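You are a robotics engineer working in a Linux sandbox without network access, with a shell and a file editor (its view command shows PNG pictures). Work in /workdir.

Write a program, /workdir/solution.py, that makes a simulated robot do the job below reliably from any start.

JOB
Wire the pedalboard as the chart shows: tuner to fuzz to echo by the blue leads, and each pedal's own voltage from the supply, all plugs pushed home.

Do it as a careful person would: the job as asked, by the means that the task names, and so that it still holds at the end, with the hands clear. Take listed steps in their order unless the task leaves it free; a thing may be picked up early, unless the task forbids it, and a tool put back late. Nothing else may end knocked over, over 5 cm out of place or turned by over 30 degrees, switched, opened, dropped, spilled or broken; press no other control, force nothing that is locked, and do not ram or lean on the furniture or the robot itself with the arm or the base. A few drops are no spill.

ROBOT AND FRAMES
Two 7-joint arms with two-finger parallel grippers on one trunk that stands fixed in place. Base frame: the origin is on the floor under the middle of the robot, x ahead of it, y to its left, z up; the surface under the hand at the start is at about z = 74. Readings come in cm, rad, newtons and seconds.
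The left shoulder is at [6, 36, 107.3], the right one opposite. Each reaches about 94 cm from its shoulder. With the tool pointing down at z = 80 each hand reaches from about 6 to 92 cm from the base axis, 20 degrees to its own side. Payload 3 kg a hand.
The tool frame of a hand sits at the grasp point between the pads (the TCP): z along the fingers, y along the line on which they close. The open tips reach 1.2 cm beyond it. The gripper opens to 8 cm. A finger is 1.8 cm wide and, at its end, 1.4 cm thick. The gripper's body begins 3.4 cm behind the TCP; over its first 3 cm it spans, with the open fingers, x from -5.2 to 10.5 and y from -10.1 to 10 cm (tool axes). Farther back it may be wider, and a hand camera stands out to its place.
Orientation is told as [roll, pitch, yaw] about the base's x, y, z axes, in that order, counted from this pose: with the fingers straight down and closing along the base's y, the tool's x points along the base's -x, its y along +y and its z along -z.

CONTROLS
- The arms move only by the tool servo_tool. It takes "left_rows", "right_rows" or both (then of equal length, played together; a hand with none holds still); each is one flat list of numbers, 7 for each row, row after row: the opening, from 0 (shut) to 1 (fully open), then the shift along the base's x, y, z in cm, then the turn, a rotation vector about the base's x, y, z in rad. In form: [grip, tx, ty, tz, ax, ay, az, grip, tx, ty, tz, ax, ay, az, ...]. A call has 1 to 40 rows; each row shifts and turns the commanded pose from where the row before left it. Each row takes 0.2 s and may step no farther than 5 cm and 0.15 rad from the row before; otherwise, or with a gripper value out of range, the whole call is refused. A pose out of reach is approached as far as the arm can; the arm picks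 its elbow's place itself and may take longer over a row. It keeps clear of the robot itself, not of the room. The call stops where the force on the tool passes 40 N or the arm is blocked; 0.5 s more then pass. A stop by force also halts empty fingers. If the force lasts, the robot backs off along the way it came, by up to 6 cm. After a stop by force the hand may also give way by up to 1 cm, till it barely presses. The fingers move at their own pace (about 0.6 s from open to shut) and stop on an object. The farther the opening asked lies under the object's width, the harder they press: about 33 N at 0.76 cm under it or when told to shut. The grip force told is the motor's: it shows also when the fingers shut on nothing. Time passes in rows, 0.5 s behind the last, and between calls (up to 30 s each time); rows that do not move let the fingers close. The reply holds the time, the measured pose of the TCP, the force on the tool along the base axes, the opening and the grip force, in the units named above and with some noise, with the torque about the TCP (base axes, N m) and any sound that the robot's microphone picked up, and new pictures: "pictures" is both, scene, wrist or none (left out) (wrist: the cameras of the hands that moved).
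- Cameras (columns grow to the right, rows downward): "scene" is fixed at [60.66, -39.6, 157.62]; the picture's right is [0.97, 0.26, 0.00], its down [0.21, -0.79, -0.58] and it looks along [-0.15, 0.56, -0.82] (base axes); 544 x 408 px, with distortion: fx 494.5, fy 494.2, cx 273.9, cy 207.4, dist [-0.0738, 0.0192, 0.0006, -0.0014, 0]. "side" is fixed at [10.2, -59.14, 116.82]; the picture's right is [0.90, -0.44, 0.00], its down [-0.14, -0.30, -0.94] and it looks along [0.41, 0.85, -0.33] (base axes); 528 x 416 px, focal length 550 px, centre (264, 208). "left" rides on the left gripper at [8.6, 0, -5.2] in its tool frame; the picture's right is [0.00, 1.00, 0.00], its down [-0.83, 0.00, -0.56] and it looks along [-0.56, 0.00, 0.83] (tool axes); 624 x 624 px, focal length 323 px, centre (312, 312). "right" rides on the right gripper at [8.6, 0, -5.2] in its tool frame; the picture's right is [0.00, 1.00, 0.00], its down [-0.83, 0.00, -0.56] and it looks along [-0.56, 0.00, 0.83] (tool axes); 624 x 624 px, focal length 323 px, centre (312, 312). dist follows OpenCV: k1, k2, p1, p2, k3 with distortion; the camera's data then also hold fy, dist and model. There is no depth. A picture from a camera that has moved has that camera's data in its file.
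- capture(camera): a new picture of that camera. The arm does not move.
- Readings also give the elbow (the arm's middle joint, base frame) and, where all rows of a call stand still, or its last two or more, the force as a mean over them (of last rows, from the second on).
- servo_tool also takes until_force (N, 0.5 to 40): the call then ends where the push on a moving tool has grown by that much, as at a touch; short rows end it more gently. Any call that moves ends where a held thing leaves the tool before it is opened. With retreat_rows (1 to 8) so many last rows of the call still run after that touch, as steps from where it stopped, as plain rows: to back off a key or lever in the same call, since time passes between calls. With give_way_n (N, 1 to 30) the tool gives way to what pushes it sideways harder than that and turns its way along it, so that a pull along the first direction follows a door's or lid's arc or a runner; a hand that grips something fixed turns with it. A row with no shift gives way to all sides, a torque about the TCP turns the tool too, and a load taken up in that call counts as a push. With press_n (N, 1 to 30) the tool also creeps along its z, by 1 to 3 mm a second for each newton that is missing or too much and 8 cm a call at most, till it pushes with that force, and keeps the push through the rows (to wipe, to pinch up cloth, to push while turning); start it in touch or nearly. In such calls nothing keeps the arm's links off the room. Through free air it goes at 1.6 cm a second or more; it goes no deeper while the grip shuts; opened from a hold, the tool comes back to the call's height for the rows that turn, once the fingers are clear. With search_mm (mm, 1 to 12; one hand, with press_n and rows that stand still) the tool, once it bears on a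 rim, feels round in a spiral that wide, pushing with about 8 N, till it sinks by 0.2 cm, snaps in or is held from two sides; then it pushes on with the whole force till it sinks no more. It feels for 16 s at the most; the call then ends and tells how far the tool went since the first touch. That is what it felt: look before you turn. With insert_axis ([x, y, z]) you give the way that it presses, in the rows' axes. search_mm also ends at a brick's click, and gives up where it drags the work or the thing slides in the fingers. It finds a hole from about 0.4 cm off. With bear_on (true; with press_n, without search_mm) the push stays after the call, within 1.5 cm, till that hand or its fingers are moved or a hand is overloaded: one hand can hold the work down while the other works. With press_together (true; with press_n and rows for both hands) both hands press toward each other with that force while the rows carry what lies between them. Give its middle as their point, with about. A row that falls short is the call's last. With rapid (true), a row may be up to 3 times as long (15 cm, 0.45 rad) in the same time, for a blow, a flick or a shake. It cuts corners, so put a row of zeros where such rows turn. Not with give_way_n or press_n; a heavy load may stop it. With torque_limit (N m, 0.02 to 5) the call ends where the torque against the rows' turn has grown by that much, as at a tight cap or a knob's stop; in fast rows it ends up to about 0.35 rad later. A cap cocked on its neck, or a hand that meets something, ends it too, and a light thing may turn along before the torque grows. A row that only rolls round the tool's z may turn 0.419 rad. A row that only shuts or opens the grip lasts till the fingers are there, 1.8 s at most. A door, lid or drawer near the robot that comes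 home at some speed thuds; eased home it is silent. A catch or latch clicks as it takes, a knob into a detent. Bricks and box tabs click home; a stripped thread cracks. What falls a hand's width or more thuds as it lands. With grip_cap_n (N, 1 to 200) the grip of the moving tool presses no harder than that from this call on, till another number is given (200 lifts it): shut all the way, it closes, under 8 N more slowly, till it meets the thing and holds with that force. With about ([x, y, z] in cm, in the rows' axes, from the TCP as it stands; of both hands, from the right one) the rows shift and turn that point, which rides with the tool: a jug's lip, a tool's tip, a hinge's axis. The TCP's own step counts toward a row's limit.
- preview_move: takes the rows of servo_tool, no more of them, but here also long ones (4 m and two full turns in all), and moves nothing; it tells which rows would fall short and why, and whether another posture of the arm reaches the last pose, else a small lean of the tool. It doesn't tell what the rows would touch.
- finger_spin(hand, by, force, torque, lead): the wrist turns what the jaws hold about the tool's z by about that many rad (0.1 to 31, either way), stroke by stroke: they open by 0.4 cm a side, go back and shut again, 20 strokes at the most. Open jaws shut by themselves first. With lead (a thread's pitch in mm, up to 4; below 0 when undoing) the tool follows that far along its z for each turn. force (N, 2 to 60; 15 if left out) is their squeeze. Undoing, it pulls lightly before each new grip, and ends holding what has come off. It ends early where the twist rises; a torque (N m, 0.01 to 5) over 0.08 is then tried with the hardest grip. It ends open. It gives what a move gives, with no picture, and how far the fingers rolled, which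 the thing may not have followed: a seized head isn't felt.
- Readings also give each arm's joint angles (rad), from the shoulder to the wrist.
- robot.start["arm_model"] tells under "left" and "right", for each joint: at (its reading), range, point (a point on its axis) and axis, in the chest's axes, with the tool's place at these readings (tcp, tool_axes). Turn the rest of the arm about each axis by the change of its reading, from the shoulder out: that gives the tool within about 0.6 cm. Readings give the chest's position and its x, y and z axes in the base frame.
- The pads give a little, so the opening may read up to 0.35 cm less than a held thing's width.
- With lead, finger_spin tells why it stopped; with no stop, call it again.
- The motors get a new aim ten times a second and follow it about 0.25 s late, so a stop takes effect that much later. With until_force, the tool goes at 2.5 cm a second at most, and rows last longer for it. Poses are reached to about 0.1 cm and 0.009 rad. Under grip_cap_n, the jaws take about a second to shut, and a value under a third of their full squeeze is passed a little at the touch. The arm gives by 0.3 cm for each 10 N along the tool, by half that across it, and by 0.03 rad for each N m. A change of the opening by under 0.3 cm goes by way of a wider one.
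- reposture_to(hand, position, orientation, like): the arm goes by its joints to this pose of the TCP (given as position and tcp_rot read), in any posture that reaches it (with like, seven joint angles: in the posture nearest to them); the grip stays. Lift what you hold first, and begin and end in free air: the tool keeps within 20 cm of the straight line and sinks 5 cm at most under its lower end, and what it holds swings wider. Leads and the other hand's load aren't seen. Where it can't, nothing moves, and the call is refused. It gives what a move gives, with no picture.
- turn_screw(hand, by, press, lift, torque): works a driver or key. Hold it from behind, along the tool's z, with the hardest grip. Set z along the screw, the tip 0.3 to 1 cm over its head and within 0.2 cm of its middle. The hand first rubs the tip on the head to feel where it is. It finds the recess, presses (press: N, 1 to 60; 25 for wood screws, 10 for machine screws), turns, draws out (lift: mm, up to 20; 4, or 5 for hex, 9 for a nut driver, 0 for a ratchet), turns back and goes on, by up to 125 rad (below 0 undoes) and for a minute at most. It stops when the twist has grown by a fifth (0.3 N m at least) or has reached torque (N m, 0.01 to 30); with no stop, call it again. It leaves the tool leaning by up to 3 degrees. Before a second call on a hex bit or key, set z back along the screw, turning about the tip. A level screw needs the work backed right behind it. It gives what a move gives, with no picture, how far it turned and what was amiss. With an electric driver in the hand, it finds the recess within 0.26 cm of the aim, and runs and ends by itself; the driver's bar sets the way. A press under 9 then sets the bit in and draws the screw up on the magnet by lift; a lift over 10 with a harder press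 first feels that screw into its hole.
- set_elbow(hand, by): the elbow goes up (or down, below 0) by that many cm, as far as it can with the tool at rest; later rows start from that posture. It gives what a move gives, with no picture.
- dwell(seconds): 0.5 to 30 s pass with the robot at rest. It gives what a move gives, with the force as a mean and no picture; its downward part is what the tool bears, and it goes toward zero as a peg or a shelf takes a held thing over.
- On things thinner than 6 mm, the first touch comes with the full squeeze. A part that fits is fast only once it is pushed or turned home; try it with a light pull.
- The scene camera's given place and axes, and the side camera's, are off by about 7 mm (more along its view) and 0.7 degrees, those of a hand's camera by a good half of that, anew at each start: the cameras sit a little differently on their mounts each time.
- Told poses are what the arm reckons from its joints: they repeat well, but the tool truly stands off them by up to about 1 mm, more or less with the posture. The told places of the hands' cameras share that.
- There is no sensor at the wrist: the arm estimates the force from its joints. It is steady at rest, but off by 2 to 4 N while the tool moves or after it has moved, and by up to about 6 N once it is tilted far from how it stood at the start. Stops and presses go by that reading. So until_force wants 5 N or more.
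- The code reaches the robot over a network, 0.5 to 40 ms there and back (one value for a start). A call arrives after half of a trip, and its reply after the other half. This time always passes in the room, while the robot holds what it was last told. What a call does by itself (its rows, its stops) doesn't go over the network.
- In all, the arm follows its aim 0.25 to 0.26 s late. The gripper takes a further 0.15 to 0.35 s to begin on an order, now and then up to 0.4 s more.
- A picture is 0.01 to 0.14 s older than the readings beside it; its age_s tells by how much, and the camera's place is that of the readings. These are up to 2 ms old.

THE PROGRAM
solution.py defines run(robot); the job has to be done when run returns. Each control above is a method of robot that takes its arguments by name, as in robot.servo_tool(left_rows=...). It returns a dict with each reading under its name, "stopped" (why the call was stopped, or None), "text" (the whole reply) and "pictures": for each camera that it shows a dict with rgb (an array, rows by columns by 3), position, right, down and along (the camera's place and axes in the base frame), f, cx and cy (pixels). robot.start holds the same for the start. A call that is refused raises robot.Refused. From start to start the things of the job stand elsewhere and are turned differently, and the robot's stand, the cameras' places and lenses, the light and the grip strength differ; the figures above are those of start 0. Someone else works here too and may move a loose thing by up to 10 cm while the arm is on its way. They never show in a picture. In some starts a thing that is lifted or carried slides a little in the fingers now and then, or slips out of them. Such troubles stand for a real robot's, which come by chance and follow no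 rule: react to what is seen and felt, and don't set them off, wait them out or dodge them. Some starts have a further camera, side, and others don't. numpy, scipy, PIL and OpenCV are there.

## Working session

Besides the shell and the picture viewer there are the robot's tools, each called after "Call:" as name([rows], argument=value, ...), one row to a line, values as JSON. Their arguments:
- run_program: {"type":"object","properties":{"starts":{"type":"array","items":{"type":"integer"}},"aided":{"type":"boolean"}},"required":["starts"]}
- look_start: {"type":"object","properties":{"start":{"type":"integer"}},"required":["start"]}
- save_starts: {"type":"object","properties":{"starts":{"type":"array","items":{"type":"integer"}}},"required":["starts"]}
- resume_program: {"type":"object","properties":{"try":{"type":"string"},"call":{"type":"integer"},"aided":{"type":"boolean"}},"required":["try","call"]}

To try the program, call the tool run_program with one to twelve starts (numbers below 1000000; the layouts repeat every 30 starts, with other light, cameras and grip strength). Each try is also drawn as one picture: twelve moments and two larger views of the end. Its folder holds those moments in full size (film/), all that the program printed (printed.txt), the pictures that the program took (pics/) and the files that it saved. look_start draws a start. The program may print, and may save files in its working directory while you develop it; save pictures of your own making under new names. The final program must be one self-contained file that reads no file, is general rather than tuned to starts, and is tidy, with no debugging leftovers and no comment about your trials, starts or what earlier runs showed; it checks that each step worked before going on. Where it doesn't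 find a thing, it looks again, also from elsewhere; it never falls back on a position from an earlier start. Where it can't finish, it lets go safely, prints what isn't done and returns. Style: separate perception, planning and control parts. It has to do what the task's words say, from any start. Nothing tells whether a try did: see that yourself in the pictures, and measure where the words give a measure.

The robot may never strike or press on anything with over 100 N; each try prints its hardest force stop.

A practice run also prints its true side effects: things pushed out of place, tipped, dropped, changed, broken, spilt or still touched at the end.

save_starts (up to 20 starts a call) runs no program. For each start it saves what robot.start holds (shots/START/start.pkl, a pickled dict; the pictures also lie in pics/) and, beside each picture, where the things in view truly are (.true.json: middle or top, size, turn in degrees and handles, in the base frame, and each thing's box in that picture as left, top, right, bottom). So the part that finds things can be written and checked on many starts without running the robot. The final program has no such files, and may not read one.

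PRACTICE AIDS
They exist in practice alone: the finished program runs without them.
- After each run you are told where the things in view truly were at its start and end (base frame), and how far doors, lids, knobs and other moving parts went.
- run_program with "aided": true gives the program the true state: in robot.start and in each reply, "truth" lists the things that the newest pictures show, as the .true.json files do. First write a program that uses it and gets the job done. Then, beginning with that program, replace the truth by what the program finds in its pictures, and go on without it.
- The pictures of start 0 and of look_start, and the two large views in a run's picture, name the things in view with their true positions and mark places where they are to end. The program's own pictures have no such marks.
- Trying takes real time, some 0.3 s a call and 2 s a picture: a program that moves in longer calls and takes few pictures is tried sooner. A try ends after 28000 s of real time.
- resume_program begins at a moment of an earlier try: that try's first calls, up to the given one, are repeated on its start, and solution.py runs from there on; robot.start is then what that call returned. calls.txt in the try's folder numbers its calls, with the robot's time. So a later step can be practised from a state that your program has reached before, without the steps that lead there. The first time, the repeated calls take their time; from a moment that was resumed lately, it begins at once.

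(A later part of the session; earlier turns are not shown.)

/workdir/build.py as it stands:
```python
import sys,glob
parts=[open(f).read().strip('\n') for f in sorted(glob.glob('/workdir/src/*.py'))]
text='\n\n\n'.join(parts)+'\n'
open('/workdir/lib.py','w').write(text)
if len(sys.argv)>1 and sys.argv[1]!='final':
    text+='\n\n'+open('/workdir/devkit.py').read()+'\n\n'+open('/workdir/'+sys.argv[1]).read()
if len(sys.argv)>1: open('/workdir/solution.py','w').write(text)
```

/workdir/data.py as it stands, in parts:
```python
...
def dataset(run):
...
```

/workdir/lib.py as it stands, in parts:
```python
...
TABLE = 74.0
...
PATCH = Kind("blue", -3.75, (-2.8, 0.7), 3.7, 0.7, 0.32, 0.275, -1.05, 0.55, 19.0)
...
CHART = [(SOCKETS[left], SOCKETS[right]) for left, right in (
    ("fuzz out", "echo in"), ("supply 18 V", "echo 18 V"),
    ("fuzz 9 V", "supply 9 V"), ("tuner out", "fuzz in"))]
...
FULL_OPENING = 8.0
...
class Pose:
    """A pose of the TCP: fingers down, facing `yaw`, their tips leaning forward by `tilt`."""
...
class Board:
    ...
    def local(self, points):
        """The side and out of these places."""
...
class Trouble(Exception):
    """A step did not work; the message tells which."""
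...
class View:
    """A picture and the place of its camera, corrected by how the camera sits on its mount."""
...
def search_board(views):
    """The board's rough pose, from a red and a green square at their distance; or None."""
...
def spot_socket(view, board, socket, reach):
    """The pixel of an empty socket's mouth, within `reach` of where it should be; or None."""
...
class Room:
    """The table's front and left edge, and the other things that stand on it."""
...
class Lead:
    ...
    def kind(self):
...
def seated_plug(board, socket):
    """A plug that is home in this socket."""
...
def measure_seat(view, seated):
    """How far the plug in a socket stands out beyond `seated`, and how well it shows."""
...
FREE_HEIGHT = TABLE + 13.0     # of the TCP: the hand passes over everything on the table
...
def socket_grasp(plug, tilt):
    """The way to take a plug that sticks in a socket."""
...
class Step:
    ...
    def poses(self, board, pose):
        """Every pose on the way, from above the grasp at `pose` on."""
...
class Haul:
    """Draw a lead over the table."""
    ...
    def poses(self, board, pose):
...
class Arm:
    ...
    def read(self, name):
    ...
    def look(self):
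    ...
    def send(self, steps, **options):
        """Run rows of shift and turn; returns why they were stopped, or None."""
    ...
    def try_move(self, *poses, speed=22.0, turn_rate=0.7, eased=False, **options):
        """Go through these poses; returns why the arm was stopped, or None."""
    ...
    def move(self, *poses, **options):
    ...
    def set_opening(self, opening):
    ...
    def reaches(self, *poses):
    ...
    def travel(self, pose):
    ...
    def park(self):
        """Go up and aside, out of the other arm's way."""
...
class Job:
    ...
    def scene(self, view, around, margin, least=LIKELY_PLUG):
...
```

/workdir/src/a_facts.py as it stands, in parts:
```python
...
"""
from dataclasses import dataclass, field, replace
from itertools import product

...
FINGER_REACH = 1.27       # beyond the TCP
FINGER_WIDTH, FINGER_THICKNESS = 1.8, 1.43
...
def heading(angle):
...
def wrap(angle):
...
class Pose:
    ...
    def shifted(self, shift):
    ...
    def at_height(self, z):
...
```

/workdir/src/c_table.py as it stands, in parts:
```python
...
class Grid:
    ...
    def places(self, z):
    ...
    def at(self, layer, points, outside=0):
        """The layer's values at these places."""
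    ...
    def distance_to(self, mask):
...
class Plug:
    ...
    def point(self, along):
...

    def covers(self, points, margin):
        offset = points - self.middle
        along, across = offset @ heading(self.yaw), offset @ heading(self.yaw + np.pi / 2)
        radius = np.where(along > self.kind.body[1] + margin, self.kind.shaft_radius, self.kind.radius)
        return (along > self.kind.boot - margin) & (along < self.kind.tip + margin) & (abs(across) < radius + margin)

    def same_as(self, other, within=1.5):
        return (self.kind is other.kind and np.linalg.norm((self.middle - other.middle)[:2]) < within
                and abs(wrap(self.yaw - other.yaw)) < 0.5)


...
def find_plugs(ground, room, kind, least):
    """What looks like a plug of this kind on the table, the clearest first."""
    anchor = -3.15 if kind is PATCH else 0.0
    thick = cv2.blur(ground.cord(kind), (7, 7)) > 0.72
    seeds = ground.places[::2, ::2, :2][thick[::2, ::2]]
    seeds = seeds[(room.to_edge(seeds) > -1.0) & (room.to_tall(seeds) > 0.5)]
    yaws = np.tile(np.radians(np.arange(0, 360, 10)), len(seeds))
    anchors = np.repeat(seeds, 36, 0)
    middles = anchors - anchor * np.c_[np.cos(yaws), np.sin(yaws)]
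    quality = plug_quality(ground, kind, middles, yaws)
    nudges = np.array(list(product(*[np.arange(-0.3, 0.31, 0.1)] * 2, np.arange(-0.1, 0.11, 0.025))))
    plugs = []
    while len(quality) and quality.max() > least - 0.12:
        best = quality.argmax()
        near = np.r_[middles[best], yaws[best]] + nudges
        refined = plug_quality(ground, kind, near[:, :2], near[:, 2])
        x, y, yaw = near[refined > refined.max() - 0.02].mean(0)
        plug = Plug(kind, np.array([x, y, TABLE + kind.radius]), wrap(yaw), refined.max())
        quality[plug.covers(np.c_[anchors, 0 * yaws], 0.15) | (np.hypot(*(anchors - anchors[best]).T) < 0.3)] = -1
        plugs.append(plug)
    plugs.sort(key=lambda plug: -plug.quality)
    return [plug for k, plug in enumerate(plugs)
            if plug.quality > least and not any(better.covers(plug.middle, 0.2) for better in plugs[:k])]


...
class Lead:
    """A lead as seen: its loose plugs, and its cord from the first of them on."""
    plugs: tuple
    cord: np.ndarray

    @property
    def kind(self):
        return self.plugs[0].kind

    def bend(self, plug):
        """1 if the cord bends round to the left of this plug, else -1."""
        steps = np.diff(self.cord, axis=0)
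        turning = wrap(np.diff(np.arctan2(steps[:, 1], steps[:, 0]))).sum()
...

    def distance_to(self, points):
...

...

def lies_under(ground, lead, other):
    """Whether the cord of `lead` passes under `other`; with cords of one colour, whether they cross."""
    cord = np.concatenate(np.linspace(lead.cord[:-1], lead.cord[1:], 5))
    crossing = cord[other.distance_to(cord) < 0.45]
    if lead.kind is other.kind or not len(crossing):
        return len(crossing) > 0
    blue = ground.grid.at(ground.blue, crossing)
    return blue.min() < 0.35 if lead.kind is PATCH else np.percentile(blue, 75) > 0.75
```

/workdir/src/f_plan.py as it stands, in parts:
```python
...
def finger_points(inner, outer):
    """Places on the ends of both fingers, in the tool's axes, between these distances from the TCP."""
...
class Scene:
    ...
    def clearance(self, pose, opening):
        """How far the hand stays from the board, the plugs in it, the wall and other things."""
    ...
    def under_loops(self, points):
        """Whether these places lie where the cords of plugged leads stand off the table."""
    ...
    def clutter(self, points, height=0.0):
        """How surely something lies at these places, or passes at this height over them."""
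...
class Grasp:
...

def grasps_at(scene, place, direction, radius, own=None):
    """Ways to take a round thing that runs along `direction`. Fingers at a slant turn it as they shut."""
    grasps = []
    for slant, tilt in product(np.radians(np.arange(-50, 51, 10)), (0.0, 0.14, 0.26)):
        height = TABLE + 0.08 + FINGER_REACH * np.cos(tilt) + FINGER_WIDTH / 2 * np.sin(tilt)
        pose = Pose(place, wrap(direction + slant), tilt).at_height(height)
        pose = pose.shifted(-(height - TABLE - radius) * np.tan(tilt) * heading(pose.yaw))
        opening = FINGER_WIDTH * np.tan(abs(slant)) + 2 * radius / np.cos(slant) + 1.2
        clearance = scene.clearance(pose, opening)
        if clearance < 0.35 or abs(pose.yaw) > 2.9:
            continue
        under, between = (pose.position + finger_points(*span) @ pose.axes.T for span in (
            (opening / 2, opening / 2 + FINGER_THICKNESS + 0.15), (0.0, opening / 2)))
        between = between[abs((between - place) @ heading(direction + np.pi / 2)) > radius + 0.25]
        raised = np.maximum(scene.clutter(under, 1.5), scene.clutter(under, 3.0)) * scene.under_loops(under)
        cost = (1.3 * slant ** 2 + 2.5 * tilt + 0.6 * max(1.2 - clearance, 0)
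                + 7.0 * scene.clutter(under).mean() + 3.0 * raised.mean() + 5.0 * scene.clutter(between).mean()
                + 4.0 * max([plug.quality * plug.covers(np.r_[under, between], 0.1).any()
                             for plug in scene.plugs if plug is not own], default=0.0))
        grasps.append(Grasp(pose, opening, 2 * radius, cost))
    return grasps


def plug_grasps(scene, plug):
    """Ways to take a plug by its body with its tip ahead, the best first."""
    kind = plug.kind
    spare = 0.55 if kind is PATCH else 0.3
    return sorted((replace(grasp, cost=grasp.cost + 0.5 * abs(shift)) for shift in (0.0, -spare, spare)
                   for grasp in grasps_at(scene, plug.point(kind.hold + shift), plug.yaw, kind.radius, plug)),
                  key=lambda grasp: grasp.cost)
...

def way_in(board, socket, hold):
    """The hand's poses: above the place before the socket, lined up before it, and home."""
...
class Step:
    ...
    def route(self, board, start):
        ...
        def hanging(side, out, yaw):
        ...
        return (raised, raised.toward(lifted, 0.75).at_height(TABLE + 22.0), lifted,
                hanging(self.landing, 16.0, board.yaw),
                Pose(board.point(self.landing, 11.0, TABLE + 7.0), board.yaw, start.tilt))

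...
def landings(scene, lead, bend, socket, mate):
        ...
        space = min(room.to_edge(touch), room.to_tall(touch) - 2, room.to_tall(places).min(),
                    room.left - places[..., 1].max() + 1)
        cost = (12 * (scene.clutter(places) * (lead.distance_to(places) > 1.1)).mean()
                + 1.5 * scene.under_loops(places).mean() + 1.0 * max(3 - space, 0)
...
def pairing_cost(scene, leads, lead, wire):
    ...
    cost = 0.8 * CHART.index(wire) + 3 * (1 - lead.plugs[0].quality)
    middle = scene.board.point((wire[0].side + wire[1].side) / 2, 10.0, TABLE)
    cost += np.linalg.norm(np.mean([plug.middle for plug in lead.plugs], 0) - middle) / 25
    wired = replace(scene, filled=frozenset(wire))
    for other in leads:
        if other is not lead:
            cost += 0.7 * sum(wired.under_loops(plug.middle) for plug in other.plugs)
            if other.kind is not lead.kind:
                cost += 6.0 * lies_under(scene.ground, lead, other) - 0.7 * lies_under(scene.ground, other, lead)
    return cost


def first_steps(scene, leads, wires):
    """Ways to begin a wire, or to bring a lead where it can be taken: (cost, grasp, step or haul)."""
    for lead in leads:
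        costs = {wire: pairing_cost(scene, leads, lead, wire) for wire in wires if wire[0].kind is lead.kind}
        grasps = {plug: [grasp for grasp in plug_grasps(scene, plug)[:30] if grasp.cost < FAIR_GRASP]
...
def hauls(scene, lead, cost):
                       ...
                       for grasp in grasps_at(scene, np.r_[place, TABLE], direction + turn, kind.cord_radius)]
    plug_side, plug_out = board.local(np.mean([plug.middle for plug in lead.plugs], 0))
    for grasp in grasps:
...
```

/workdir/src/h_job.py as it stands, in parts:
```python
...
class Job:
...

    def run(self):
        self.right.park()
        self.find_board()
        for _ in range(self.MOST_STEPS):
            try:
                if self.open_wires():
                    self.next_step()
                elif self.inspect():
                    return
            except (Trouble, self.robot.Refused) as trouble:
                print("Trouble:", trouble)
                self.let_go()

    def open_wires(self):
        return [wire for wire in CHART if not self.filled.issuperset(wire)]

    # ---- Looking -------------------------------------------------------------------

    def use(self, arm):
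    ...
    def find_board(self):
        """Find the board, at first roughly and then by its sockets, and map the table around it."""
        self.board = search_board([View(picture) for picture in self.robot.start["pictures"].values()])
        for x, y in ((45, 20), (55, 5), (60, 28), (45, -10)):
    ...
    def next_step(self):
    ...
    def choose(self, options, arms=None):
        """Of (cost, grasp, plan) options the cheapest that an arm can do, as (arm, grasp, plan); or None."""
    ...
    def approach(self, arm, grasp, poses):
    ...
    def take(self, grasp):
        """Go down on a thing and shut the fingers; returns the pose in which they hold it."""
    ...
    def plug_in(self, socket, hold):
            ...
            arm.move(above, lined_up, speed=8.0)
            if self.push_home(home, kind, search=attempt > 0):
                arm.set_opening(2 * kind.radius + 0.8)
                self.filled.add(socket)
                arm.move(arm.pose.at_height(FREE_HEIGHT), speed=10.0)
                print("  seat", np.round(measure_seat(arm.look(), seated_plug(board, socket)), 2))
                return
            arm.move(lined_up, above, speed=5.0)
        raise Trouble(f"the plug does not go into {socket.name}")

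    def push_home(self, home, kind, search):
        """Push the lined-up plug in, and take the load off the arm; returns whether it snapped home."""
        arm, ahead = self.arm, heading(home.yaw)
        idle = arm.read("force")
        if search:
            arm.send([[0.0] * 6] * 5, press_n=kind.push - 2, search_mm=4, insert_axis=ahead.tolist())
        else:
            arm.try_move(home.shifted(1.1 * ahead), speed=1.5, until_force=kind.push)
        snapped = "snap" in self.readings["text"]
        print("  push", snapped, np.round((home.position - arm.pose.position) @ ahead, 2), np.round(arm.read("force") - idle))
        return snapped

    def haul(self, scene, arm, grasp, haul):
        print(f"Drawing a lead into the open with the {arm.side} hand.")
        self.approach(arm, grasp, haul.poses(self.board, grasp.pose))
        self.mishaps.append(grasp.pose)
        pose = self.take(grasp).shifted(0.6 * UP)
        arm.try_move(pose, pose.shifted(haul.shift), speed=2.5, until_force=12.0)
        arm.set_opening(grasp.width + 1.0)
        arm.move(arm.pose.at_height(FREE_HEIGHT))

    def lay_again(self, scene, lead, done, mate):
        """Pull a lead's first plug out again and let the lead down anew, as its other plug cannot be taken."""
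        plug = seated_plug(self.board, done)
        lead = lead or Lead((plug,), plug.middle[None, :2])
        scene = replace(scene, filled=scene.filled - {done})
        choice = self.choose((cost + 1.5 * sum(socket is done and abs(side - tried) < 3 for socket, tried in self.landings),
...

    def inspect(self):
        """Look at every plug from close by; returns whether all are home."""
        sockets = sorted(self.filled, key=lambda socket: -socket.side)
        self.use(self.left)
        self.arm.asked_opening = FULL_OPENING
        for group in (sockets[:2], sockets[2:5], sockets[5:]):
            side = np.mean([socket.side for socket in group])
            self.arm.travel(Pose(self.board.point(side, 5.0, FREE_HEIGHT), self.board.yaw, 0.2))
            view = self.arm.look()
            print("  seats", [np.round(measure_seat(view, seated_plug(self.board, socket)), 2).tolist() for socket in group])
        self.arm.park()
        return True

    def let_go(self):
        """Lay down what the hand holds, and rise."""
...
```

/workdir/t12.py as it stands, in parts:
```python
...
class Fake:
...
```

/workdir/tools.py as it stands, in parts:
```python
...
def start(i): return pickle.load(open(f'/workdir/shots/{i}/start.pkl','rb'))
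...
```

```bash
cd /workdir && python - <<'E'
import re
def sub(path,old,new,count=1):
    s=open(path).read(); assert old in s,(path,old); open(path,'w').write(s.replace(old,new,count))
s=open('src/c_table.py').read()
i=s.index('def lies_under')
s=s[:i]+'''def lies_under(ground, lead, other):
    """Whether the cord of `lead` passes under `other`, a lead of the other colour."""
    blue, black = (lead, other) if lead.kind is PATCH else (other, lead)
    cord = np.concatenate(np.linspace(blue.cord[:-1], blue.cord[1:], 5))
    crossing = cord[black.distance_to(cord) < 0.45]
    return len(crossing) > 0 and (np.percentile(ground.grid.at(ground.blue, crossing), 25) > 0.5) == (lead is black)
'''
s=s.replace('''    def bend(self, plug):''','''    @property
    def middle(self):
        """The place between its loose plugs."""
        return np.mean([plug.middle for plug in self.plugs], 0)

    def bend(self, plug):''')
open('src/c_table.py','w').write(s)

sub('src/f_plan.py','''    for slant, tilt in product(np.radians(np.arange(-50, 51, 10)), (0.0, 0.14, 0.26)):''',
'''    for slant, tilt, play in product(np.radians(np.arange(-50, 51, 10)), (0.0, 0.14, 0.26), (1.3, 0.6)):''')
sub('src/f_plan.py','2 * radius / np.cos(slant) + 1.2','2 * radius / np.cos(slant) + play')
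sub('src/f_plan.py','cost = (1.3 * slant ** 2 + 2.5 * tilt + 0.6 * max(1.2 - clearance, 0)','cost = (1.3 * slant ** 2 + 2.5 * tilt + 0.4 * (1.3 - play) + 0.6 * max(1.2 - clearance, 0)')
sub('src/f_plan.py','''    middle = scene.board.point((wire[0].side + wire[1].side) / 2, 10.0, TABLE)
    cost += np.linalg.norm(np.mean([plug.middle for plug in lead.plugs], 0) - middle) / 25
    wired = replace(scene, filled=frozenset(wire))
    for other in leads:
        if other is not lead:
            cost += 0.7 * sum(wired.under_loops(plug.middle) for plug in other.plugs)
            if other.kind is not lead.kind:
                cost += 6.0 * lies_under(scene.ground, lead, other) - 0.7 * lies_under(scene.ground, other, lead)
    return cost
''','''    wired = replace(scene, filled=frozenset(wire))
    twin = next(twin for twin in CHART if twin is not wire and twin[0].kind is lead.kind)
    for other in leads:
        if other is lead:
            continue
        cost += 0.7 * sum(wired.under_loops(plug.middle) for plug in other.plugs)
        if other.kind is lead.kind:
            apart = scene.board.local(lead.middle)[0] - scene.board.local(other.middle)[0]
            cost += np.clip(0.3 * apart * np.sign(twin[0].side - wire[0].side) - 1.5, 0.0, 4.0)
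        else:
            cost += 8.0 * lies_under(scene.ground, lead, other) - 0.7 * lies_under(scene.ground, other, lead)
    return cost
''')
sub('src/f_plan.py','board.local(np.mean([plug.middle for plug in lead.plugs], 0))','board.local(lead.middle)')
sub('src/f_plan.py','''                    room.left - places[..., 1].max() + 1)
''','''                    room.left - places[..., 1].max() + 1,
                    2 * scene.clearance(landing_pose(board, side, 0.0), 2.0))
''')
sub('src/f_plan.py','''                hanging(self.landing, 16.0, board.yaw),
                Pose(board.point(self.landing, 11.0, TABLE + 7.0), board.yaw, start.tilt))''','''                hanging(self.landing, 16.0, board.yaw), landing_pose(board, self.landing, start.tilt))''')
sub('src/f_plan.py','''def way_in(board''','''def landing_pose(board, side, tilt):
    """Where the hand ends when it has let a hanging lead down."""
    return Pose(board.point(side, 11.0, TABLE + 7.0), board.yaw, tilt)


def way_in(board''')
E
python build.py; python t12.py 0 16 20 1 2 3 4 5 6 7 8 9
```

```text
start0 [('bla', 1), ('bla', 1)] left at -23,8 yaw -1.9 tilt 0.00 cost 0.9 ('blue', 'fuzz out', -14, 1) [0.3 0.3 1.1 0. ]
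      blue [([-23, 4], []), ([-24, 8], [0.9])] [('fuzz out', 0.3, [1.3, 0.6, 2.2, 2.2]), ('tuner out', 7.4, [2.4, 1.7, 0.6, 2.3])]
      blue [([13, 17], [0.0]), ([11, 21], [0.3])] [('fuzz out', 5.0, [2.0, 1.4, 1.2, 1.9]), ('tuner out', 4.1, [1.8, 1.1, 0.6, 2.3])]
      black [([9, 8], []), ([8, 12], [0.3])] [('supply 18 V', 18.6, [2.0, 1.3, 1.2, 1.9]), ('fuzz 9 V', 10.0, [2.0, 1.4, 0.3, 1.0])]
      black [([-17, 15], [0.8])] [('supply 18 V', 1.9, [2.2, 1.5, 2.3, 3.0]), ('fuzz 9 V', 6.7, [2.0, 1.6, 1.1, 1.8])]
      black [([-14, 12], [2.3])] [('supply 18 V', 2.0, [2.2, 1.5, 2.3, 3.0]), ('fuzz 9 V', 6.8, [2.0, 1.6, 1.1, 1.8])]
start16 [] left at -17,8 yaw -0.6 tilt 0.14 cost 1.8 ('blue', 'echo in', -1, 1) [0.2 0.3 0.8 0. ]
      blue [([-18, 8], [1.5]), ([-18, 4], [])] [('fuzz out', 0.2, [1.6, 0.1, 1.1, 1.8]), ('tuner out', 7.3, [1.8, 1.1, 1.8, 2.3])]
      blue [([12, 15], [1.3]), ([12, 19], [0.5])] [('fuzz out', 4.4, [2.6, 1.5, 1.0, 1.7]), ('tuner out', 2.8, [1.9, 1.2, 1.8, 2.5])]
      black [([29, 10], [0.8]), ([29, 6], [0.3])] [('supply 18 V', 1.6, [2.2, 1.4, 1.5, 2.2]), ('fuzz 9 V', 1.7, [1.9, 1.2, 1.1, 1.8])]
start20 [] left at 1,13 yaw 2.0 tilt 0.00 cost 0.5 ('haul', array([-6.,  6., -0.])) [0.2 0.3 3.  0.1]
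      blue [([21, 13], [0.0]), ([22, 17], [0.2])] [('fuzz out', 5.6, [2.7, 2.1, 1.7, 2.3]), ('tuner out', 3.3, [2.7, 2.0, 1.2, 3.3])]
      blue [([-13, 9], [4.9]), ([-13, 6], [])] [('fuzz out', -0.5, [1.2, 0.5, 0.2, 0.9]), ('tuner out', 6.6, [0.9, 0.2, 1.1, 1.8])]
      black [([-25, 16], [0.4]), ([-25, 20], [0.8])] [('supply 18 V', 2.5, [2.8, 0.6, 2.0, 2.7]), ('fuzz 9 V', 5.9, [2.7, 2.0, 1.1, 1.8])]
      black [([18, 5], []), ([18, 9], [2.1])] [('supply 18 V', 14.4, [2.2, 0.7, 1.5, 2.2]), ('fuzz 9 V', 9.8, [2.8, 2.1, 0.5, 1.2])]
start1 [] left at -12,8 yaw 0.5 tilt 0.00 cost 1.1 ('haul', array([-8.,  7., -0.])) [0.2 0.4 1.5 0. ]
      blue [([16, 23], [0.0]), ([16, 18], [0.0])] [('fuzz out', 5.7, [1.9, 1.4, 1.5, 2.2]), ('tuner out', 4.1, [2.2, 1.5, 1.0, 3.0])]
      blue [([-14, 4], []), ([-14, 8], [])] [('fuzz out', -0.4, [1.4, 0.7, 0.7, 1.4]), ('tuner out', 7.4, [1.4, 0.7, 1.0, 2.3])]
      black [([9, 10], [1.7]), ([10, 5], [])] [('supply 18 V', 14.5, [2.0, 1.3, 1.0, 1.7]), ('fuzz 9 V', 9.9, [1.6, 0.9, 0.3, 1.0])]
      black [([-23, 6], [1.4]), ([-26, 10], [0.8])] [('supply 18 V', 2.6, [1.8, 0.6, 1.7, 2.3]), ('fuzz 9 V', 6.0, [1.9, 1.6, 1.2, 1.9])]
start2 [] left at -16,9 yaw -0.6 tilt 0.00 cost 0.3 ('blue', 'echo in', -5, 1) [0.2 0.4 1.4 0. ]
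      blue [([24, 22], [0.2]), ([23, 18], [0.0])] [('fuzz out', 5.6, [2.8, 2.1, 1.1, 1.8]), ('tuner out', 2.6, [1.8, 1.1, 2.2, 2.9])]
      blue [([-14, 5], [1.5]), ([-17, 8], [0.3])] [('fuzz out', 0.4, [1.0, 0.1, 0.9, 1.6]), ('tuner out', 6.1, [1.5, 0.8, 1.5, 2.2])]
      black [([25, 8], [0.4]), ([25, 12], [1.0])] [('supply 18 V', 7.1, [2.0, 1.3, 1.2, 1.9]), ('fuzz 9 V', 1.8, [2.0, 1.3, 0.3, 1.0])]
      black [([-13, 16], [0.3]), ([-11, 20], [0.8])] [('supply 18 V', 11.2, [3.3, 1.4, 0.4, 1.1]), ('fuzz 9 V', 14.6, [1.5, 0.8, 0.8, 1.5])]
start3 [] left at 11,16 yaw 1.4 tilt 0.00 cost 0.1 ('blue', 'fuzz in', 15, 1) [0.3 0.4 1.4 0. ]
      blue [([13, 20], [0.3]), ([12, 16], [0.1])] [('fuzz out', 5.1, [2.0, 1.3, 1.9, 2.6]), ('tuner out', 2.8, [2.6, 1.9, 0.5, 2.3])]
      blue [([-24, 11], [2.3]), ([-24, 8], [6.7])] [('fuzz out', 0.4, [1.8, 0.8, 1.9, 2.0]), ('tuner out', 6.1, [2.6, 1.9, 0.5, 2.3])]
      black [([5, 12], [0.9]), ([7, 8], [2.7])] [('supply 18 V', 5.1, [2.0, 1.3, 0.3, 1.0]), ('fuzz 9 V', 1.9, [1.4, 0.7, 0.3, 1.0])]
      black [([-20, 20], [0.5]), ([-22, 16], [0.4])] [('supply 18 V', 9.3, [2.0, 1.2, 1.5, 2.2]), ('fuzz 9 V', 15.5, [2.0, 1.3, 0.7, 1.4])]
start4 [('blu', 1), ('blu', 1)] left at -26,7 yaw -1.9 tilt 0.00 cost 0.1 ('blue', 'fuzz out', -18, 1) [0.2 0.4 1.2 0. ]
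      blue [([19, 11], [0.1]), ([21, 15], [0.2])] [('fuzz out', 8.2, [1.8, 1.1, 1.5, 2.2]), ('tuner out', 3.3, [2.2, 1.5, 0.9, 3.0])]
      blue [([-27, 7], [0.1])] [('fuzz out', 0.3, [1.6, 0.9, 1.7, 2.0]), ('tuner out', 7.4, [2.4, 1.7, 2.3, 3.4])]
      blue [([-28, 3], [0.8])] [('fuzz out', 0.3, [1.8, 1.1, 1.7, 2.4]), ('tuner out', 7.4, [2.4, 1.7, 2.3, 3.4])]
      black [([-18, 13], [0.9]), ([-16, 18], [1.2])] [('supply 18 V', 1.3, [1.3, 0.6, 0.8, 1.5]), ('fuzz 9 V', 6.8, [1.2, 0.5, 1.8, 2.5])]
      black [([10, 7], [2.3]), ([7, 3], [2.8])] [('supply 18 V', 5.2, [2.0, 1.3, 0.4, 1.1]), ('fuzz 9 V', 2.0, [1.1, 0.4, 0.7, 1.4])]
start5 [] left at 11,18 yaw -1.6 tilt 0.00 cost 0.5 ('haul', array([ 2., -9., -0.])) [0.2 0.4 5.2 0. ]
      blue [([17, 18], [4.8]), ([17, 15], [4.5])] [('fuzz out', 5.6, [2.7, 1.1, 1.6, 2.3]), ('tuner out', 1.9, [2.3, 1.6, 2.1, 3.2])]
      blue [([-13, 8], [2.5]), ([-13, 4], [])] [('fuzz out', 1.1, [1.5, 0.5, 1.3, 2.0]), ('tuner out', 7.5, [1.9, 1.2, 2.0, 2.7])]
      black [([23, 6], [1.0]), ([23, 10], [0.5])] [('supply 18 V', 7.1, [2.8, 0.5, 2.1, 2.8]), ('fuzz 9 V', 2.5, [2.0, 1.7, 1.4, 2.0])]
      black [([-9, 12], [0.5]), ([-8, 17], [1.7])] [('supply 18 V', 10.7, [2.8, 0.5, 1.5, 2.2]), ('fuzz 9 V', 14.1, [2.0, 1.3, 1.5, 2.0])]
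start6 [('bla', 1), ('bla', 1)] left at -14,12 yaw -1.6 tilt 0.00 cost 0.1 ('blue', 'echo in', -5, 1) [0.3 0.3 1.2 0. ]
      blue [([20, 16], [0.1]), ([21, 20], [0.4])] [('fuzz out', 4.2, [1.9, 1.2, 0.8, 1.5]), ('tuner out', 1.9, [1.8, 1.1, 0.7, 1.4])]
      blue [([-15, 12], [0.1]), ([-15, 8], [2.7])] [('fuzz out', 1.1, [0.8, 0.1, 0.1, 0.8]), ('tuner out', 6.8, [0.8, 0.1, 0.7, 1.4])]
      black [([-11, 20], [1.1]), ([-9, 16], [0.2])] [('supply 18 V', 10.5, [2.0, 1.3, 1.7, 2.4]), ('fuzz 9 V', 17.9, [2.0, 1.3, 0.3, 1.0])]
      black [([27, 2], [1.6])] [('supply 18 V', 7.0, [2.0, 1.3, 1.7, 2.4]), ('fuzz 9 V', 1.7, [2.0, 1.3, 0.3, 1.0])]
      black [([26, 5], [0.7])] [('supply 18 V', 7.0, [2.0, 1.3, 1.7, 2.4]), ('fuzz 9 V', 1.7, [2.0, 1.3, 0.3, 1.0])]
start7 [] left at -22,8 yaw -1.9 tilt 0.00 cost 1.0 ('blue', 'fuzz out', -8, -1) [0.3 0.4 1.1 0. ]
      blue [([11, 21], [0.3]), ([13, 18], [0.0])] [('fuzz out', 4.5, [1.9, 1.2, 0.9, 1.6]), ('tuner out', 4.3, [1.5, 0.8, 0.7, 2.4])]
      blue [([-25, 11], [0.8]), ([-23, 7], [1.0])] [('fuzz out', 0.5, [1.0, 0.2, 2.1, 2.1]), ('tuner out', 8.3, [2.2, 1.5, 0.7, 2.4])]
      black [([17, 7], []), ([17, 11], [1.2])] [('supply 18 V', 4.9, [1.9, 1.2, 1.1, 1.8]), ('fuzz 9 V', 1.7, [2.0, 1.3, 0.4, 1.1])]
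      black [([-24, 23], [1.3]), ([-23, 19], [0.5])] [('supply 18 V', 1.2, [2.4, 1.6, 1.8, 2.5]), ('fuzz 9 V', 6.0, [2.0, 1.3, 2.1, 2.8])]
start8 [] left at -16,8 yaw -0.7 tilt 0.14 cost 2.0 ('blue', 'echo in', -7, 1) [0.3 0.4 1.2 0. ]
      blue [([15, 20], [0.1]), ([14, 16], [0.0])] [('fuzz out', 5.1, [1.9, 2.0, 1.6, 2.0]), ('tuner out', 2.8, [2.6, 1.9, 1.5, 3.3])]
      blue [([-17, 4], []), ([-17, 8], [2.0])] [('fuzz out', 0.4, [1.4, 0.7, 0.8, 1.5]), ('tuner out', 6.1, [1.4, 0.7, 1.5, 2.2])]
      black [([-20, 14], [0.5]), ([-20, 18], [2.3])] [('supply 18 V', 2.5, [1.8, 0.8, 1.9, 2.0]), ('fuzz 9 V', 7.3, [2.1, 1.4, 0.7, 1.4])]
      black [([4, 14], [0.3]), ([7, 7], [])] [('supply 18 V', 14.5, [1.9, 1.2, 0.5, 1.2]), ('fuzz 9 V', 9.9, [1.7, 1.0, 0.2, 0.9])]
start9 [] left at -8,12 yaw -2.0 tilt 0.00 cost 0.1 ('blue', 'echo in', -5, 1) [0.3 0.4 1.3 0. ]
      blue [([25, 16], [0.1]), ([23, 12], [0.3])] [('fuzz out', 6.5, [2.1, 1.3, 2.8, 3.5]), ('tuner out', 4.2, [1.9, 1.4, 0.1, 0.8])]
      blue [([-9, 12], [0.1]), ([-10, 8], [])] [('fuzz out', 0.4, [1.6, 0.1, 0.6, 1.3]), ('tuner out', 7.5, [1.2, 0.5, 0.9, 1.8])]
      black [([-9, 16], [0.2]), ([-9, 19], [0.4])] [('supply 18 V', 2.5, [3.5, 1.2, 2.3, 3.0]), ('fuzz 9 V', 5.9, [3.1, 2.0, 2.0, 2.7])]
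      black [([14, 5], [2.1]), ([15, 8], [2.1])] [('supply 18 V', 15.3, [1.9, 1.2, 0.9, 1.6]), ('fuzz 9 V', 10.0, [2.6, 1.9, 0.6, 1.3])]
```

```bash
cd /workdir && cat > tmp/c2.py <<'E'
import sys; sys.path.insert(0,'/workdir')
from t12 import *
np.set_printoptions(legacy='1.25',precision=2,suppress=True)
for run in ['009_start20','010_start5','010_start3']:
    b,m,V,T,s=dataset(run); job=Job(Fake(s)); job.board=b; job.room=Room(V['survey'],b)
    sc=job.scene(V['survey'][1],b.point([-38,38],[[0],[30]],0),1.0)
    for p in sc.plugs: print(run,p.kind.name,np.round(b.local(p.middle),1),round(p.yaw-b.yaw,2),round(p.quality,2))
E
python tmp/c2.py
```

```text
009_start20 blue [20.7 12.7] 1.33 0.95
009_start20 blue [-13.3   8.9] -1.36 0.94
009_start20 blue [21.7 16.9] 1.35 0.9
009_start20 blue [-12.9   5.7] -1.41 0.87
009_start20 black [18.   8.8] 1.61 0.93
009_start20 black [18.1  4.6] 1.59 0.93
009_start20 black [-24.7  20.2] -1.74 0.92
009_start20 black [-25.4  16. ] -1.73 0.9
010_start5 blue [16.8 14.7] 1.6 0.97
010_start5 blue [16.7 17.7] 1.54 0.93
010_start5 blue [-13.1   3.5] -1.56 0.87
010_start5 blue [-13.1   7.7] -1.56 0.86
010_start5 black [22.7 10.2] 1.69 0.95
010_start5 black [23.4  6. ] 1.67 0.93
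010_start5 black [-8.3 17.3] -1.66 0.88
010_start5 black [-8.5 11.6] -1.6 0.84
010_start3 blue [12.4 16.2] 1.39 0.92
010_start3 blue [13.2 20.4] 1.41 0.87
010_start3 blue [-23.5  11.1] -1.44 0.87
010_start3 blue [-23.6   8. ] -0.88 0.74
010_start3 black [ 5.3 12. ] 1.64 0.89
010_start3 black [6.6 8.1] 1.62 0.88
010_start3 black [-22.   16.5] -2.03 0.84
010_start3 black [-20.4  20.1] -2.05 0.84
```

```bash
cd /workdir && cat > tmp/sub.py <<'E'
def sub(path,old,new,count=1):
    path='/workdir/src/'+path
    s=open(path).read(); assert old in s,(path,old); open(path,'w').write(s.replace(old,new,count))
def between(path,start,end,new):
    path='/workdir/src/'+path
    s=open(path).read(); i=s.index(start); j=s.index(end,i) if end else len(s); open(path,'w').write(s[:i]+new+s[j:])
E
PYTHONPATH=tmp python - <<'E'
from sub import *
between('c_table.py','    def covers(self','    def same_as','''    def gap(self, points):
        """How far these places lie outside the plug, as seen from above."""
        kind, offset = self.kind, points - self.middle
        along, across = offset @ heading(self.yaw), abs(offset @ heading(self.yaw + np.pi / 2))
        return np.minimum(np.maximum.reduce([across - kind.radius, kind.body[0] - along, along - kind.body[1]]),
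                          np.maximum.reduce([across - kind.shaft_radius, kind.boot - along, along - kind.tip]))

''')
sub('c_table.py','quality[plug.covers(np.c_[anchors, 0 * yaws], 0.15) | (np','quality[(plug.gap(np.c_[anchors, 0 * yaws]) < 0.3) | (np')
sub('c_table.py','not any(better.covers(plug.middle, 0.2) for better in plugs[:k])','all(better.gap(plug.middle) > 0.3 for better in plugs[:k])')
between('f_plan.py','def grasps_at(','def plug_grasps','''def grasps_at(scene, place, direction, radius, own=None):
    """Ways to take a round thing that runs along `direction`. Fingers at a slant turn it as they shut."""
    neighbours = [plug for plug in scene.plugs if plug is not own and plug.gap(place) < 6.0]
    grasps = []
    for slant, tilt in product(np.radians(np.arange(-50, 51, 10)), (0.0, 0.14, 0.26)):
        height = TABLE + 0.08 + FINGER_REACH * np.cos(tilt) + FINGER_WIDTH / 2 * np.sin(tilt)
        centred = Pose(place, wrap(direction + slant), tilt).at_height(height)
        centred = centred.shifted(-(height - TABLE - radius) * np.tan(tilt) * heading(centred.yaw))
        tight = FINGER_WIDTH * np.tan(abs(slant)) + 2 * radius / np.cos(slant)
        clearance = scene.clearance(centred, tight + 1.3)
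        if clearance < 0.35 or abs(centred.yaw) > 2.9:
            continue
        options = []
        for left, right in ((0.65, 0.65), (0.3, 0.3), (0.1, 0.65), (0.65, 0.1)):
            pose, opening = centred.shifted((left - right) / 2 * centred.axes[:, 1]), tight + left + right
            under, between = (pose.position + finger_points(*span) @ pose.axes.T for span in (
                (opening / 2, opening / 2 + FINGER_THICKNESS), (0.0, opening / 2)))
            between = between[abs((between - place) @ heading(direction + np.pi / 2)) > radius + 0.25]
            raised = np.maximum(scene.clutter(under, 1.5), scene.clutter(under, 3.0)) * scene.under_loops(under)
            gap = min([plug.gap(np.r_[under, between]).min() for plug in neighbours], default=1.0)
            cost = (1.3 * slant ** 2 + 2.5 * tilt + 0.6 * max(1.2 - clearance, 0) + 1.2 * (0.65 - min(left, right))
                    + 7.0 * scene.clutter(under).mean() + 3.0 * raised.mean() + 5.0 * scene.clutter(between).mean()
                    + np.interp(gap, [-0.3, 0.1, 0.4], [4.0, 0.7, 0.0]))
            options.append(Grasp(pose, opening, 2 * radius, cost))
        grasps.append(min(options, key=lambda grasp: grasp.cost))
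    return grasps


''')
sub('a_facts.py','''    @property
    def axes(self):''','''    @cached_property
    def axes(self):''')
sub('a_facts.py','from dataclasses import dataclass, field, replace\n','from dataclasses import dataclass, replace\nfrom functools import cached_property\n')
E
python build.py; python t12.py
```

```text
start0 [('bla', 1), ('bla', 1)] left at -23,8 yaw -1.7 tilt 0.00 cost 1.1 ('blue', 'fuzz out', -14, 1) [0.4 0.4 1.3 0. ]
start16 [] left at -17,8 yaw -0.6 tilt 0.14 cost 1.5 ('blue', 'echo in', -1, 1) [0.2 0.3 0.9 0. ]
start20 [] left at -12,9 yaw -0.5 tilt 0.00 cost 2.0 ('blue', 'echo in', -5, 1) [0.2 0.3 1.  0. ]
start1 [] left at -12,8 yaw 0.5 tilt 0.00 cost 1.1 ('haul', array([-8.,  7., -0.])) [0.2 0.3 1.1 0. ]
start2 [] left at -16,9 yaw -0.6 tilt 0.00 cost 0.3 ('blue', 'echo in', -5, 1) [0.2 0.3 1.3 0. ]
start3 [] left at 11,16 yaw 1.4 tilt 0.00 cost 0.0 ('blue', 'fuzz in', 15, 1) [0.2 0.3 1.3 0. ]
start4 [('blu', 1), ('blu', 1)] left at -26,7 yaw -1.9 tilt 0.00 cost 0.1 ('blue', 'fuzz out', -18, 1) [0.2 0.4 1.1 0. ]
start5 [] left at -12,8 yaw -0.7 tilt 0.26 cost 2.2 ('blue', 'echo in', -5, 1) [0.2 0.3 1.1 0. ]
start6 [('bla', 1), ('bla', 1)] left at -14,12 yaw -1.6 tilt 0.00 cost 0.1 ('blue', 'echo in', -5, 1) [0.2 0.3 1.3 0. ]
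start7 [] left at -22,8 yaw -1.9 tilt 0.00 cost 1.2 ('blue', 'fuzz out', -8, -1) [0.2 0.3 1.2 0. ]
start8 [] left at -16,8 yaw -0.7 tilt 0.14 cost 2.0 ('blue', 'echo in', -7, 1) [0.3 0.3 1.2 0. ]
start9 [] left at -8,12 yaw -1.8 tilt 0.00 cost 0.1 ('blue', 'echo in', -5, 1) [0.3 0.4 1.2 0. ]
```

```bash
cd /workdir && PYTHONPATH=tmp python - <<'E'
from sub import *
between('h_job.py','    def run(self):','    def open_wires','''    def run(self):
        for _ in range(self.MOST_STEPS):
            try:
                if self.room is None:
                    self.find_board()
                elif self.open_wires():
                    self.next_step()
                elif self.inspect():
                    self.arm.park()
                    print("The pedalboard is wired.")
                    return
            except (Trouble, self.robot.Refused) as trouble:
                print("Trouble:", trouble)
                self.let_go()
        undone = [f"{left.name} to {right.name}" for left, right in self.open_wires()]
        print("Not done:", ", ".join(undone) or "the last check that all plugs are home")

''')
sub('h_job.py','''        self.board = search_board([View(picture)''','''        self.right.park()
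        self.board = search_board([View(picture)''')
between('h_job.py','''            if self.push_home(home, kind, search=attempt > 0):''','    def haul(','''            if self.push_home(home, kind, search=attempt > 0):
                return self.release(socket)
            arm.move(lined_up, above, speed=5.0)
        raise Trouble(f"the plug does not go into {socket.name}")

    def push_home(self, home, kind, search):
        """Push the lined-up plug in; returns whether it snapped home."""
        arm, ahead = self.arm, heading(home.yaw)
        if search:
            arm.send([[0.0] * 6] * 5, press_n=kind.push - 2, search_mm=4, insert_axis=ahead.tolist())
        else:
            arm.try_move(home.shifted(1.1 * ahead), speed=1.5, until_force=kind.push)
        snapped = "snap" in self.readings["text"]
        print("  push", snapped, np.round((home.position - arm.pose.position) @ ahead, 2))
        return snapped

    def release(self, socket):
        self.arm.set_opening(2 * socket.kind.radius + 0.8)
        self.filled.add(socket)
        self.arm.move(self.arm.pose.at_height(FREE_HEIGHT), speed=10.0)

    def push_again(self, socket, gap):
        """Take a plug that stands out of its socket by `gap`, and push it home."""
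        plug, shift = seated_plug(self.board, socket), gap * heading(self.board.yaw)
        plug = replace(plug, middle=plug.middle - shift)
        choice = self.choose((0.0, socket_grasp(plug, tilt), Haul(shift)) for tilt in (0.0, 0.2))
        if choice is None:
            raise Trouble(f"the plug in {socket.name} is out of reach")
        arm, grasp, push = choice
        print(f"Pushing the plug in {socket.name} home with the {arm.side} hand.")
        self.approach(arm, grasp, push.poses(self.board, grasp.pose))
        self.push_home(self.take(grasp).shifted(shift), plug.kind, search=False)
        self.release(socket)

''')
between('h_job.py','    def inspect(self):','    def let_go','''    def inspect(self):
        """Look at every plug from close by; returns whether all are home."""
        sockets = sorted(self.filled, key=lambda socket: -socket.side)
        for group in (sockets[:2], sockets[2:5], sockets[5:]):
            pose = Pose(self.board.point(np.mean([socket.side for socket in group]), 5.0, FREE_HEIGHT), self.board.yaw, 0.2)
            self.use(self.left if self.left.reaches(pose) else self.right)
            self.arm.asked_opening = FULL_OPENING
            self.arm.travel(pose)
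            view = self.arm.look()
            print("  seats", [(*np.round(measure_seat(view, seated_plug(self.board, socket)), 2).tolist(), spot_socket(view, self.board, socket, 0.3) is None) for socket in group])
        return True

''')
E
python build.py dev.py
```

```text
(no output)
```

Call:
run_program(starts=[0,2,7], aided=true)

```text
start 0: the program ran to its end; ended at 308 s after 144 calls; force stops 1, the hardest at 40 N; side effects: pb patch0 b is still touched; picture: runs/014_start0/film.png
truly, at the start (base frame, cm): blue patch lead middle [43.2, 17.2, 74.3]; patch plug middle [39.0, 28.0, 74.7], turned 10.0 degrees; patch plug middle [43.2, 28.7, 74.7], turned 11.0 degrees; blue patch lead middle [48.1, 3.1, 74.4]; patch plug middle [50.8, -8.1, 74.7], turned -176.0 degrees; patch plug middle [46.7, -8.4, 74.7], turned -176.0 degrees; black power lead middle [51.3, 13.9, 74.3]; power plug middle [47.4, 23.6, 74.5], turned 10.0 degrees; power plug middle [51.6, 24.3, 74.5], turned 10.0 degrees; black power lead middle [37.8, 9.6, 74.3]; power plug middle [44.4, 1.5, 74.5], turned -152.0 degrees; power plug middle [40.7, -0.4, 74.5], turned -152.0 degrees; door lever middle [23.9, 55.1, 102.1], turned to -0.0 degrees (shut 0.0, open 40.0); pedalboard middle [64.5, 12.9, 77.9], turned -99.0 degrees; small valve middle [53.4, -18.4, 78.2], turned -30.0 degrees; fuse middle [47.5, -18.4, 76.0], turned -90.0 degrees
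truly, at the end (base frame, cm): blue patch lead middle [38.1, 6.6, 76.2]; patch plug middle [39.2, 20.2, 74.7], turned -22.0 degrees; patch plug middle [52.3, 2.5, 79.9], turned -98.0 degrees; blue patch lead middle [42.8, 10.0, 77.0]; patch plug middle [58.4, 17.0, 77.8], turned -98.0 degrees; patch plug middle [30.5, 3.7, 69.9], turned 132.0 degrees; black power lead middle [54.7, 14.9, 74.3]; power plug middle [48.5, 23.5, 74.5], turned 27.0 degrees; power plug middle [51.7, 24.6, 74.6], turned 27.0 degrees; black power lead middle [42.9, 3.8, 74.3]; power plug middle [52.7, 6.6, 74.5], turned -87.0 degrees; power plug middle [53.0, 5.1, 74.6], turned -71.0 degrees; pedalboard middle [64.6, 12.8, 77.9], turned -98.0 degrees; small valve middle [53.4, -18.4, 78.2], turned -30.0 degrees; fuse middle [47.5, -18.4, 76.0], turned -90.0 degrees; rectifier valve middle [59.2, -18.4, 79.4], turned -65.0 degrees
truly, parts that move: door lever turns from 0 (shut) to 40 (open) degrees: -0 at the start, -0 to -0 on the way, -0 at the end
23 blue>fuzz out left
58   push False 0.1
72   push False 0.15
90   push False 0.14
104   push False 0.15
106 Trouble: the plug does not go into fuzz out
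118 blue>fuzz out left
152   push False 0.39
155 Trouble: fuzz out is not where it was
168 blue>fuzz out left
205   push True -0.15
215 Laying the lead in fuzz out again left
245   push True -0.16
250 blue>echo in left
272   push False 0.2
284   push False 0.17
294   push False 0.91
306   push False 0.17
308 Trouble: the plug does not go into echo in
real 976 cpu 20 {'reposture_to': 17, 'servo_tool': 887, 'capture': 49} 1

start 2: the program ran to its end; ended at 72 s after 50 calls; force stops 0; side effects: none; picture: runs/014_start2/film.png
truly, at the start (base frame, cm): blue patch lead middle [38.5, 25.1, 74.3]; patch plug middle [39.0, 36.6, 74.7], turned -13.0 degrees; patch plug middle [43.1, 35.7, 74.7], turned -13.0 degrees; blue patch lead middle [43.5, 5.1, 74.7]; patch plug middle [52.0, -2.6, 74.7], turned -141.0 degrees; patch plug middle [48.7, -5.3, 74.7], turned -141.0 degrees; black power lead middle [50.1, 26.6, 74.3]; power plug middle [48.8, 37.0, 74.5], turned -4.0 degrees; power plug middle [53.0, 36.7, 74.5], turned -4.0 degrees; black power lead middle [43.6, 10.2, 74.3]; power plug middle [41.8, -0.1, 74.5], turned 158.0 degrees; power plug middle [37.9, 1.5, 74.5], turned 158.0 degrees; rectifier valve middle [59.2, -18.4, 79.4], turned -65.0 degrees; power valve middle [65.0, -18.4, 78.7], turned -50.0 degrees; power valve middle [65.0, -23.6, 78.7], turned -145.0 degrees; small valve middle [53.4, -18.4, 78.2], turned -30.0 degrees
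truly, at the end (base frame, cm): blue patch lead middle [38.5, 25.1, 74.3]; patch plug middle [39.0, 36.6, 74.7], turned -13.0 degrees; patch plug middle [43.1, 35.7, 74.7], turned -13.0 degrees; blue patch lead middle [43.2, 1.2, 75.6]; patch plug middle [46.5, 13.6, 74.7], turned -33.0 degrees; patch plug middle [57.1, -0.9, 77.8], turned -96.0 degrees; black power lead middle [50.1, 26.6, 74.3]; power plug middle [48.8, 37.0, 74.5], turned -4.0 degrees; power plug middle [53.0, 36.7, 74.5], turned -4.0 degrees; black power lead middle [45.2, 9.1, 74.3]; power plug middle [41.2, -0.5, 74.6], turned 148.0 degrees; power plug middle [38.9, 1.1, 74.6], turned 152.0 degrees; pedalboard middle [65.0, 10.3, 77.9], turned -96.0 degrees; small valve middle [53.4, -23.6, 78.2], turned -70.0 degrees; pilot bulb middle [47.5, -23.6, 76.5], turned -90.0 degrees; small valve middle [53.4, -18.4, 78.2], turned -30.0 degrees
truly, parts that move: door lever turns from 0 (shut) to 40 (open) degrees: -0 at the start, -0 to -0 on the way, -0 at the end
20 blue>echo in left
48   push True -0.04
53 blue>fuzz out left
58 Trouble: there is no room for the fingers
62 blue>fuzz out left
65 Trouble: there is no room for the fingers
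67 blue>fuzz out left
70 Trouble: there is no room for the fingers
72 Laying the lead in echo in again left
real 174 cpu 9 {'reposture_to': 3, 'servo_tool': 131, 'capture': 29} 1

start 7: the program ran to its end; ended at 248 s after 125 calls; force stops 0; side effects: none; picture: runs/014_start7/film.png
truly, at the start (base frame, cm): blue patch lead middle [56.7, 15.6, 74.3]; patch plug middle [49.7, 24.8, 74.7], turned 27.0 degrees; patch plug middle [53.4, 26.7, 74.7], turned 27.0 degrees; blue patch lead middle [57.7, 0.9, 74.3]; patch plug middle [63.8, -8.9, 74.7], turned -158.0 degrees; patch plug middle [59.9, -10.4, 74.7], turned -158.0 degrees; black power lead middle [62.9, 20.6, 74.3]; power plug middle [59.6, 30.6, 74.5], turned 7.0 degrees; power plug middle [63.7, 31.1, 74.5], turned 7.0 degrees; black power lead middle [48.5, 0.3, 74.3]; power plug middle [52.3, -9.4, 74.5], turned -170.0 degrees; power plug middle [48.2, -10.1, 74.5], turned -170.0 degrees; door lever middle [33.9, 55.1, 102.1], turned to -0.0 degrees (shut 0.0, open 40.0); fuse middle [57.5, -18.4, 76.0], turned -90.0 degrees; small valve middle [63.4, -18.4, 78.2], turned -30.0 degrees; pilot bulb middle [57.5, -23.6, 76.5], turned -90.0 degrees
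truly, at the end (base frame, cm): blue patch lead middle [56.8, 15.7, 74.3]; patch plug middle [49.7, 24.7, 74.7], turned 28.0 degrees; patch plug middle [53.4, 26.7, 74.7], turned 27.0 degrees; blue patch lead middle [61.7, 9.2, 76.2]; patch plug middle [70.8, 1.7, 77.8], turned -90.0 degrees; patch plug middle [70.7, 16.8, 77.8], turned -89.0 degrees; black power lead middle [62.8, 20.6, 74.3]; power plug middle [59.6, 30.6, 74.6], turned 7.0 degrees; power plug middle [63.7, 31.1, 74.6], turned 7.0 degrees; black power lead middle [58.5, 5.5, 75.4]; power plug middle [70.1, 11.2, 77.9], turned -90.0 degrees; power plug middle [63.4, -7.4, 74.6], turned -140.0 degrees; rectifier valve middle [69.2, -18.4, 79.4], turned -65.0 degrees; small valve middle [63.4, -18.4, 78.2], turned -30.0 degrees; power valve middle [75.0, -18.4, 78.7], turned -50.0 degrees; valve block middle [66.2, -21.0, 75.0], turned -90.0 degrees
truly, parts that move: door lever turns from 0 (shut) to 40 (open) degrees: -0 at the start, -0 to -0 on the way, -0 at the end
20 blue>fuzz out left
53   push False 0.41
67   push False 0.44
80   push False 0.49
94   push False 0.52
96 Trouble: the plug does not go into fuzz out
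107 blue>fuzz out left
137   push True -0.08
142 blue>echo in left
164   push True 0.05
169 black>supply 18 V left
199   push True -0.02
203 black>echo 18 V left
211 Trouble: something is in the way of the fingers
215 Laying the lead in supply 18 V again left
240   push True -0.18
245 black>echo 18 V left
248 Trouble: there is no room for the fingers
real 623 cpu 17 {'reposture_to': 1, 'servo_tool': 560, 'capture': 42} 3
```

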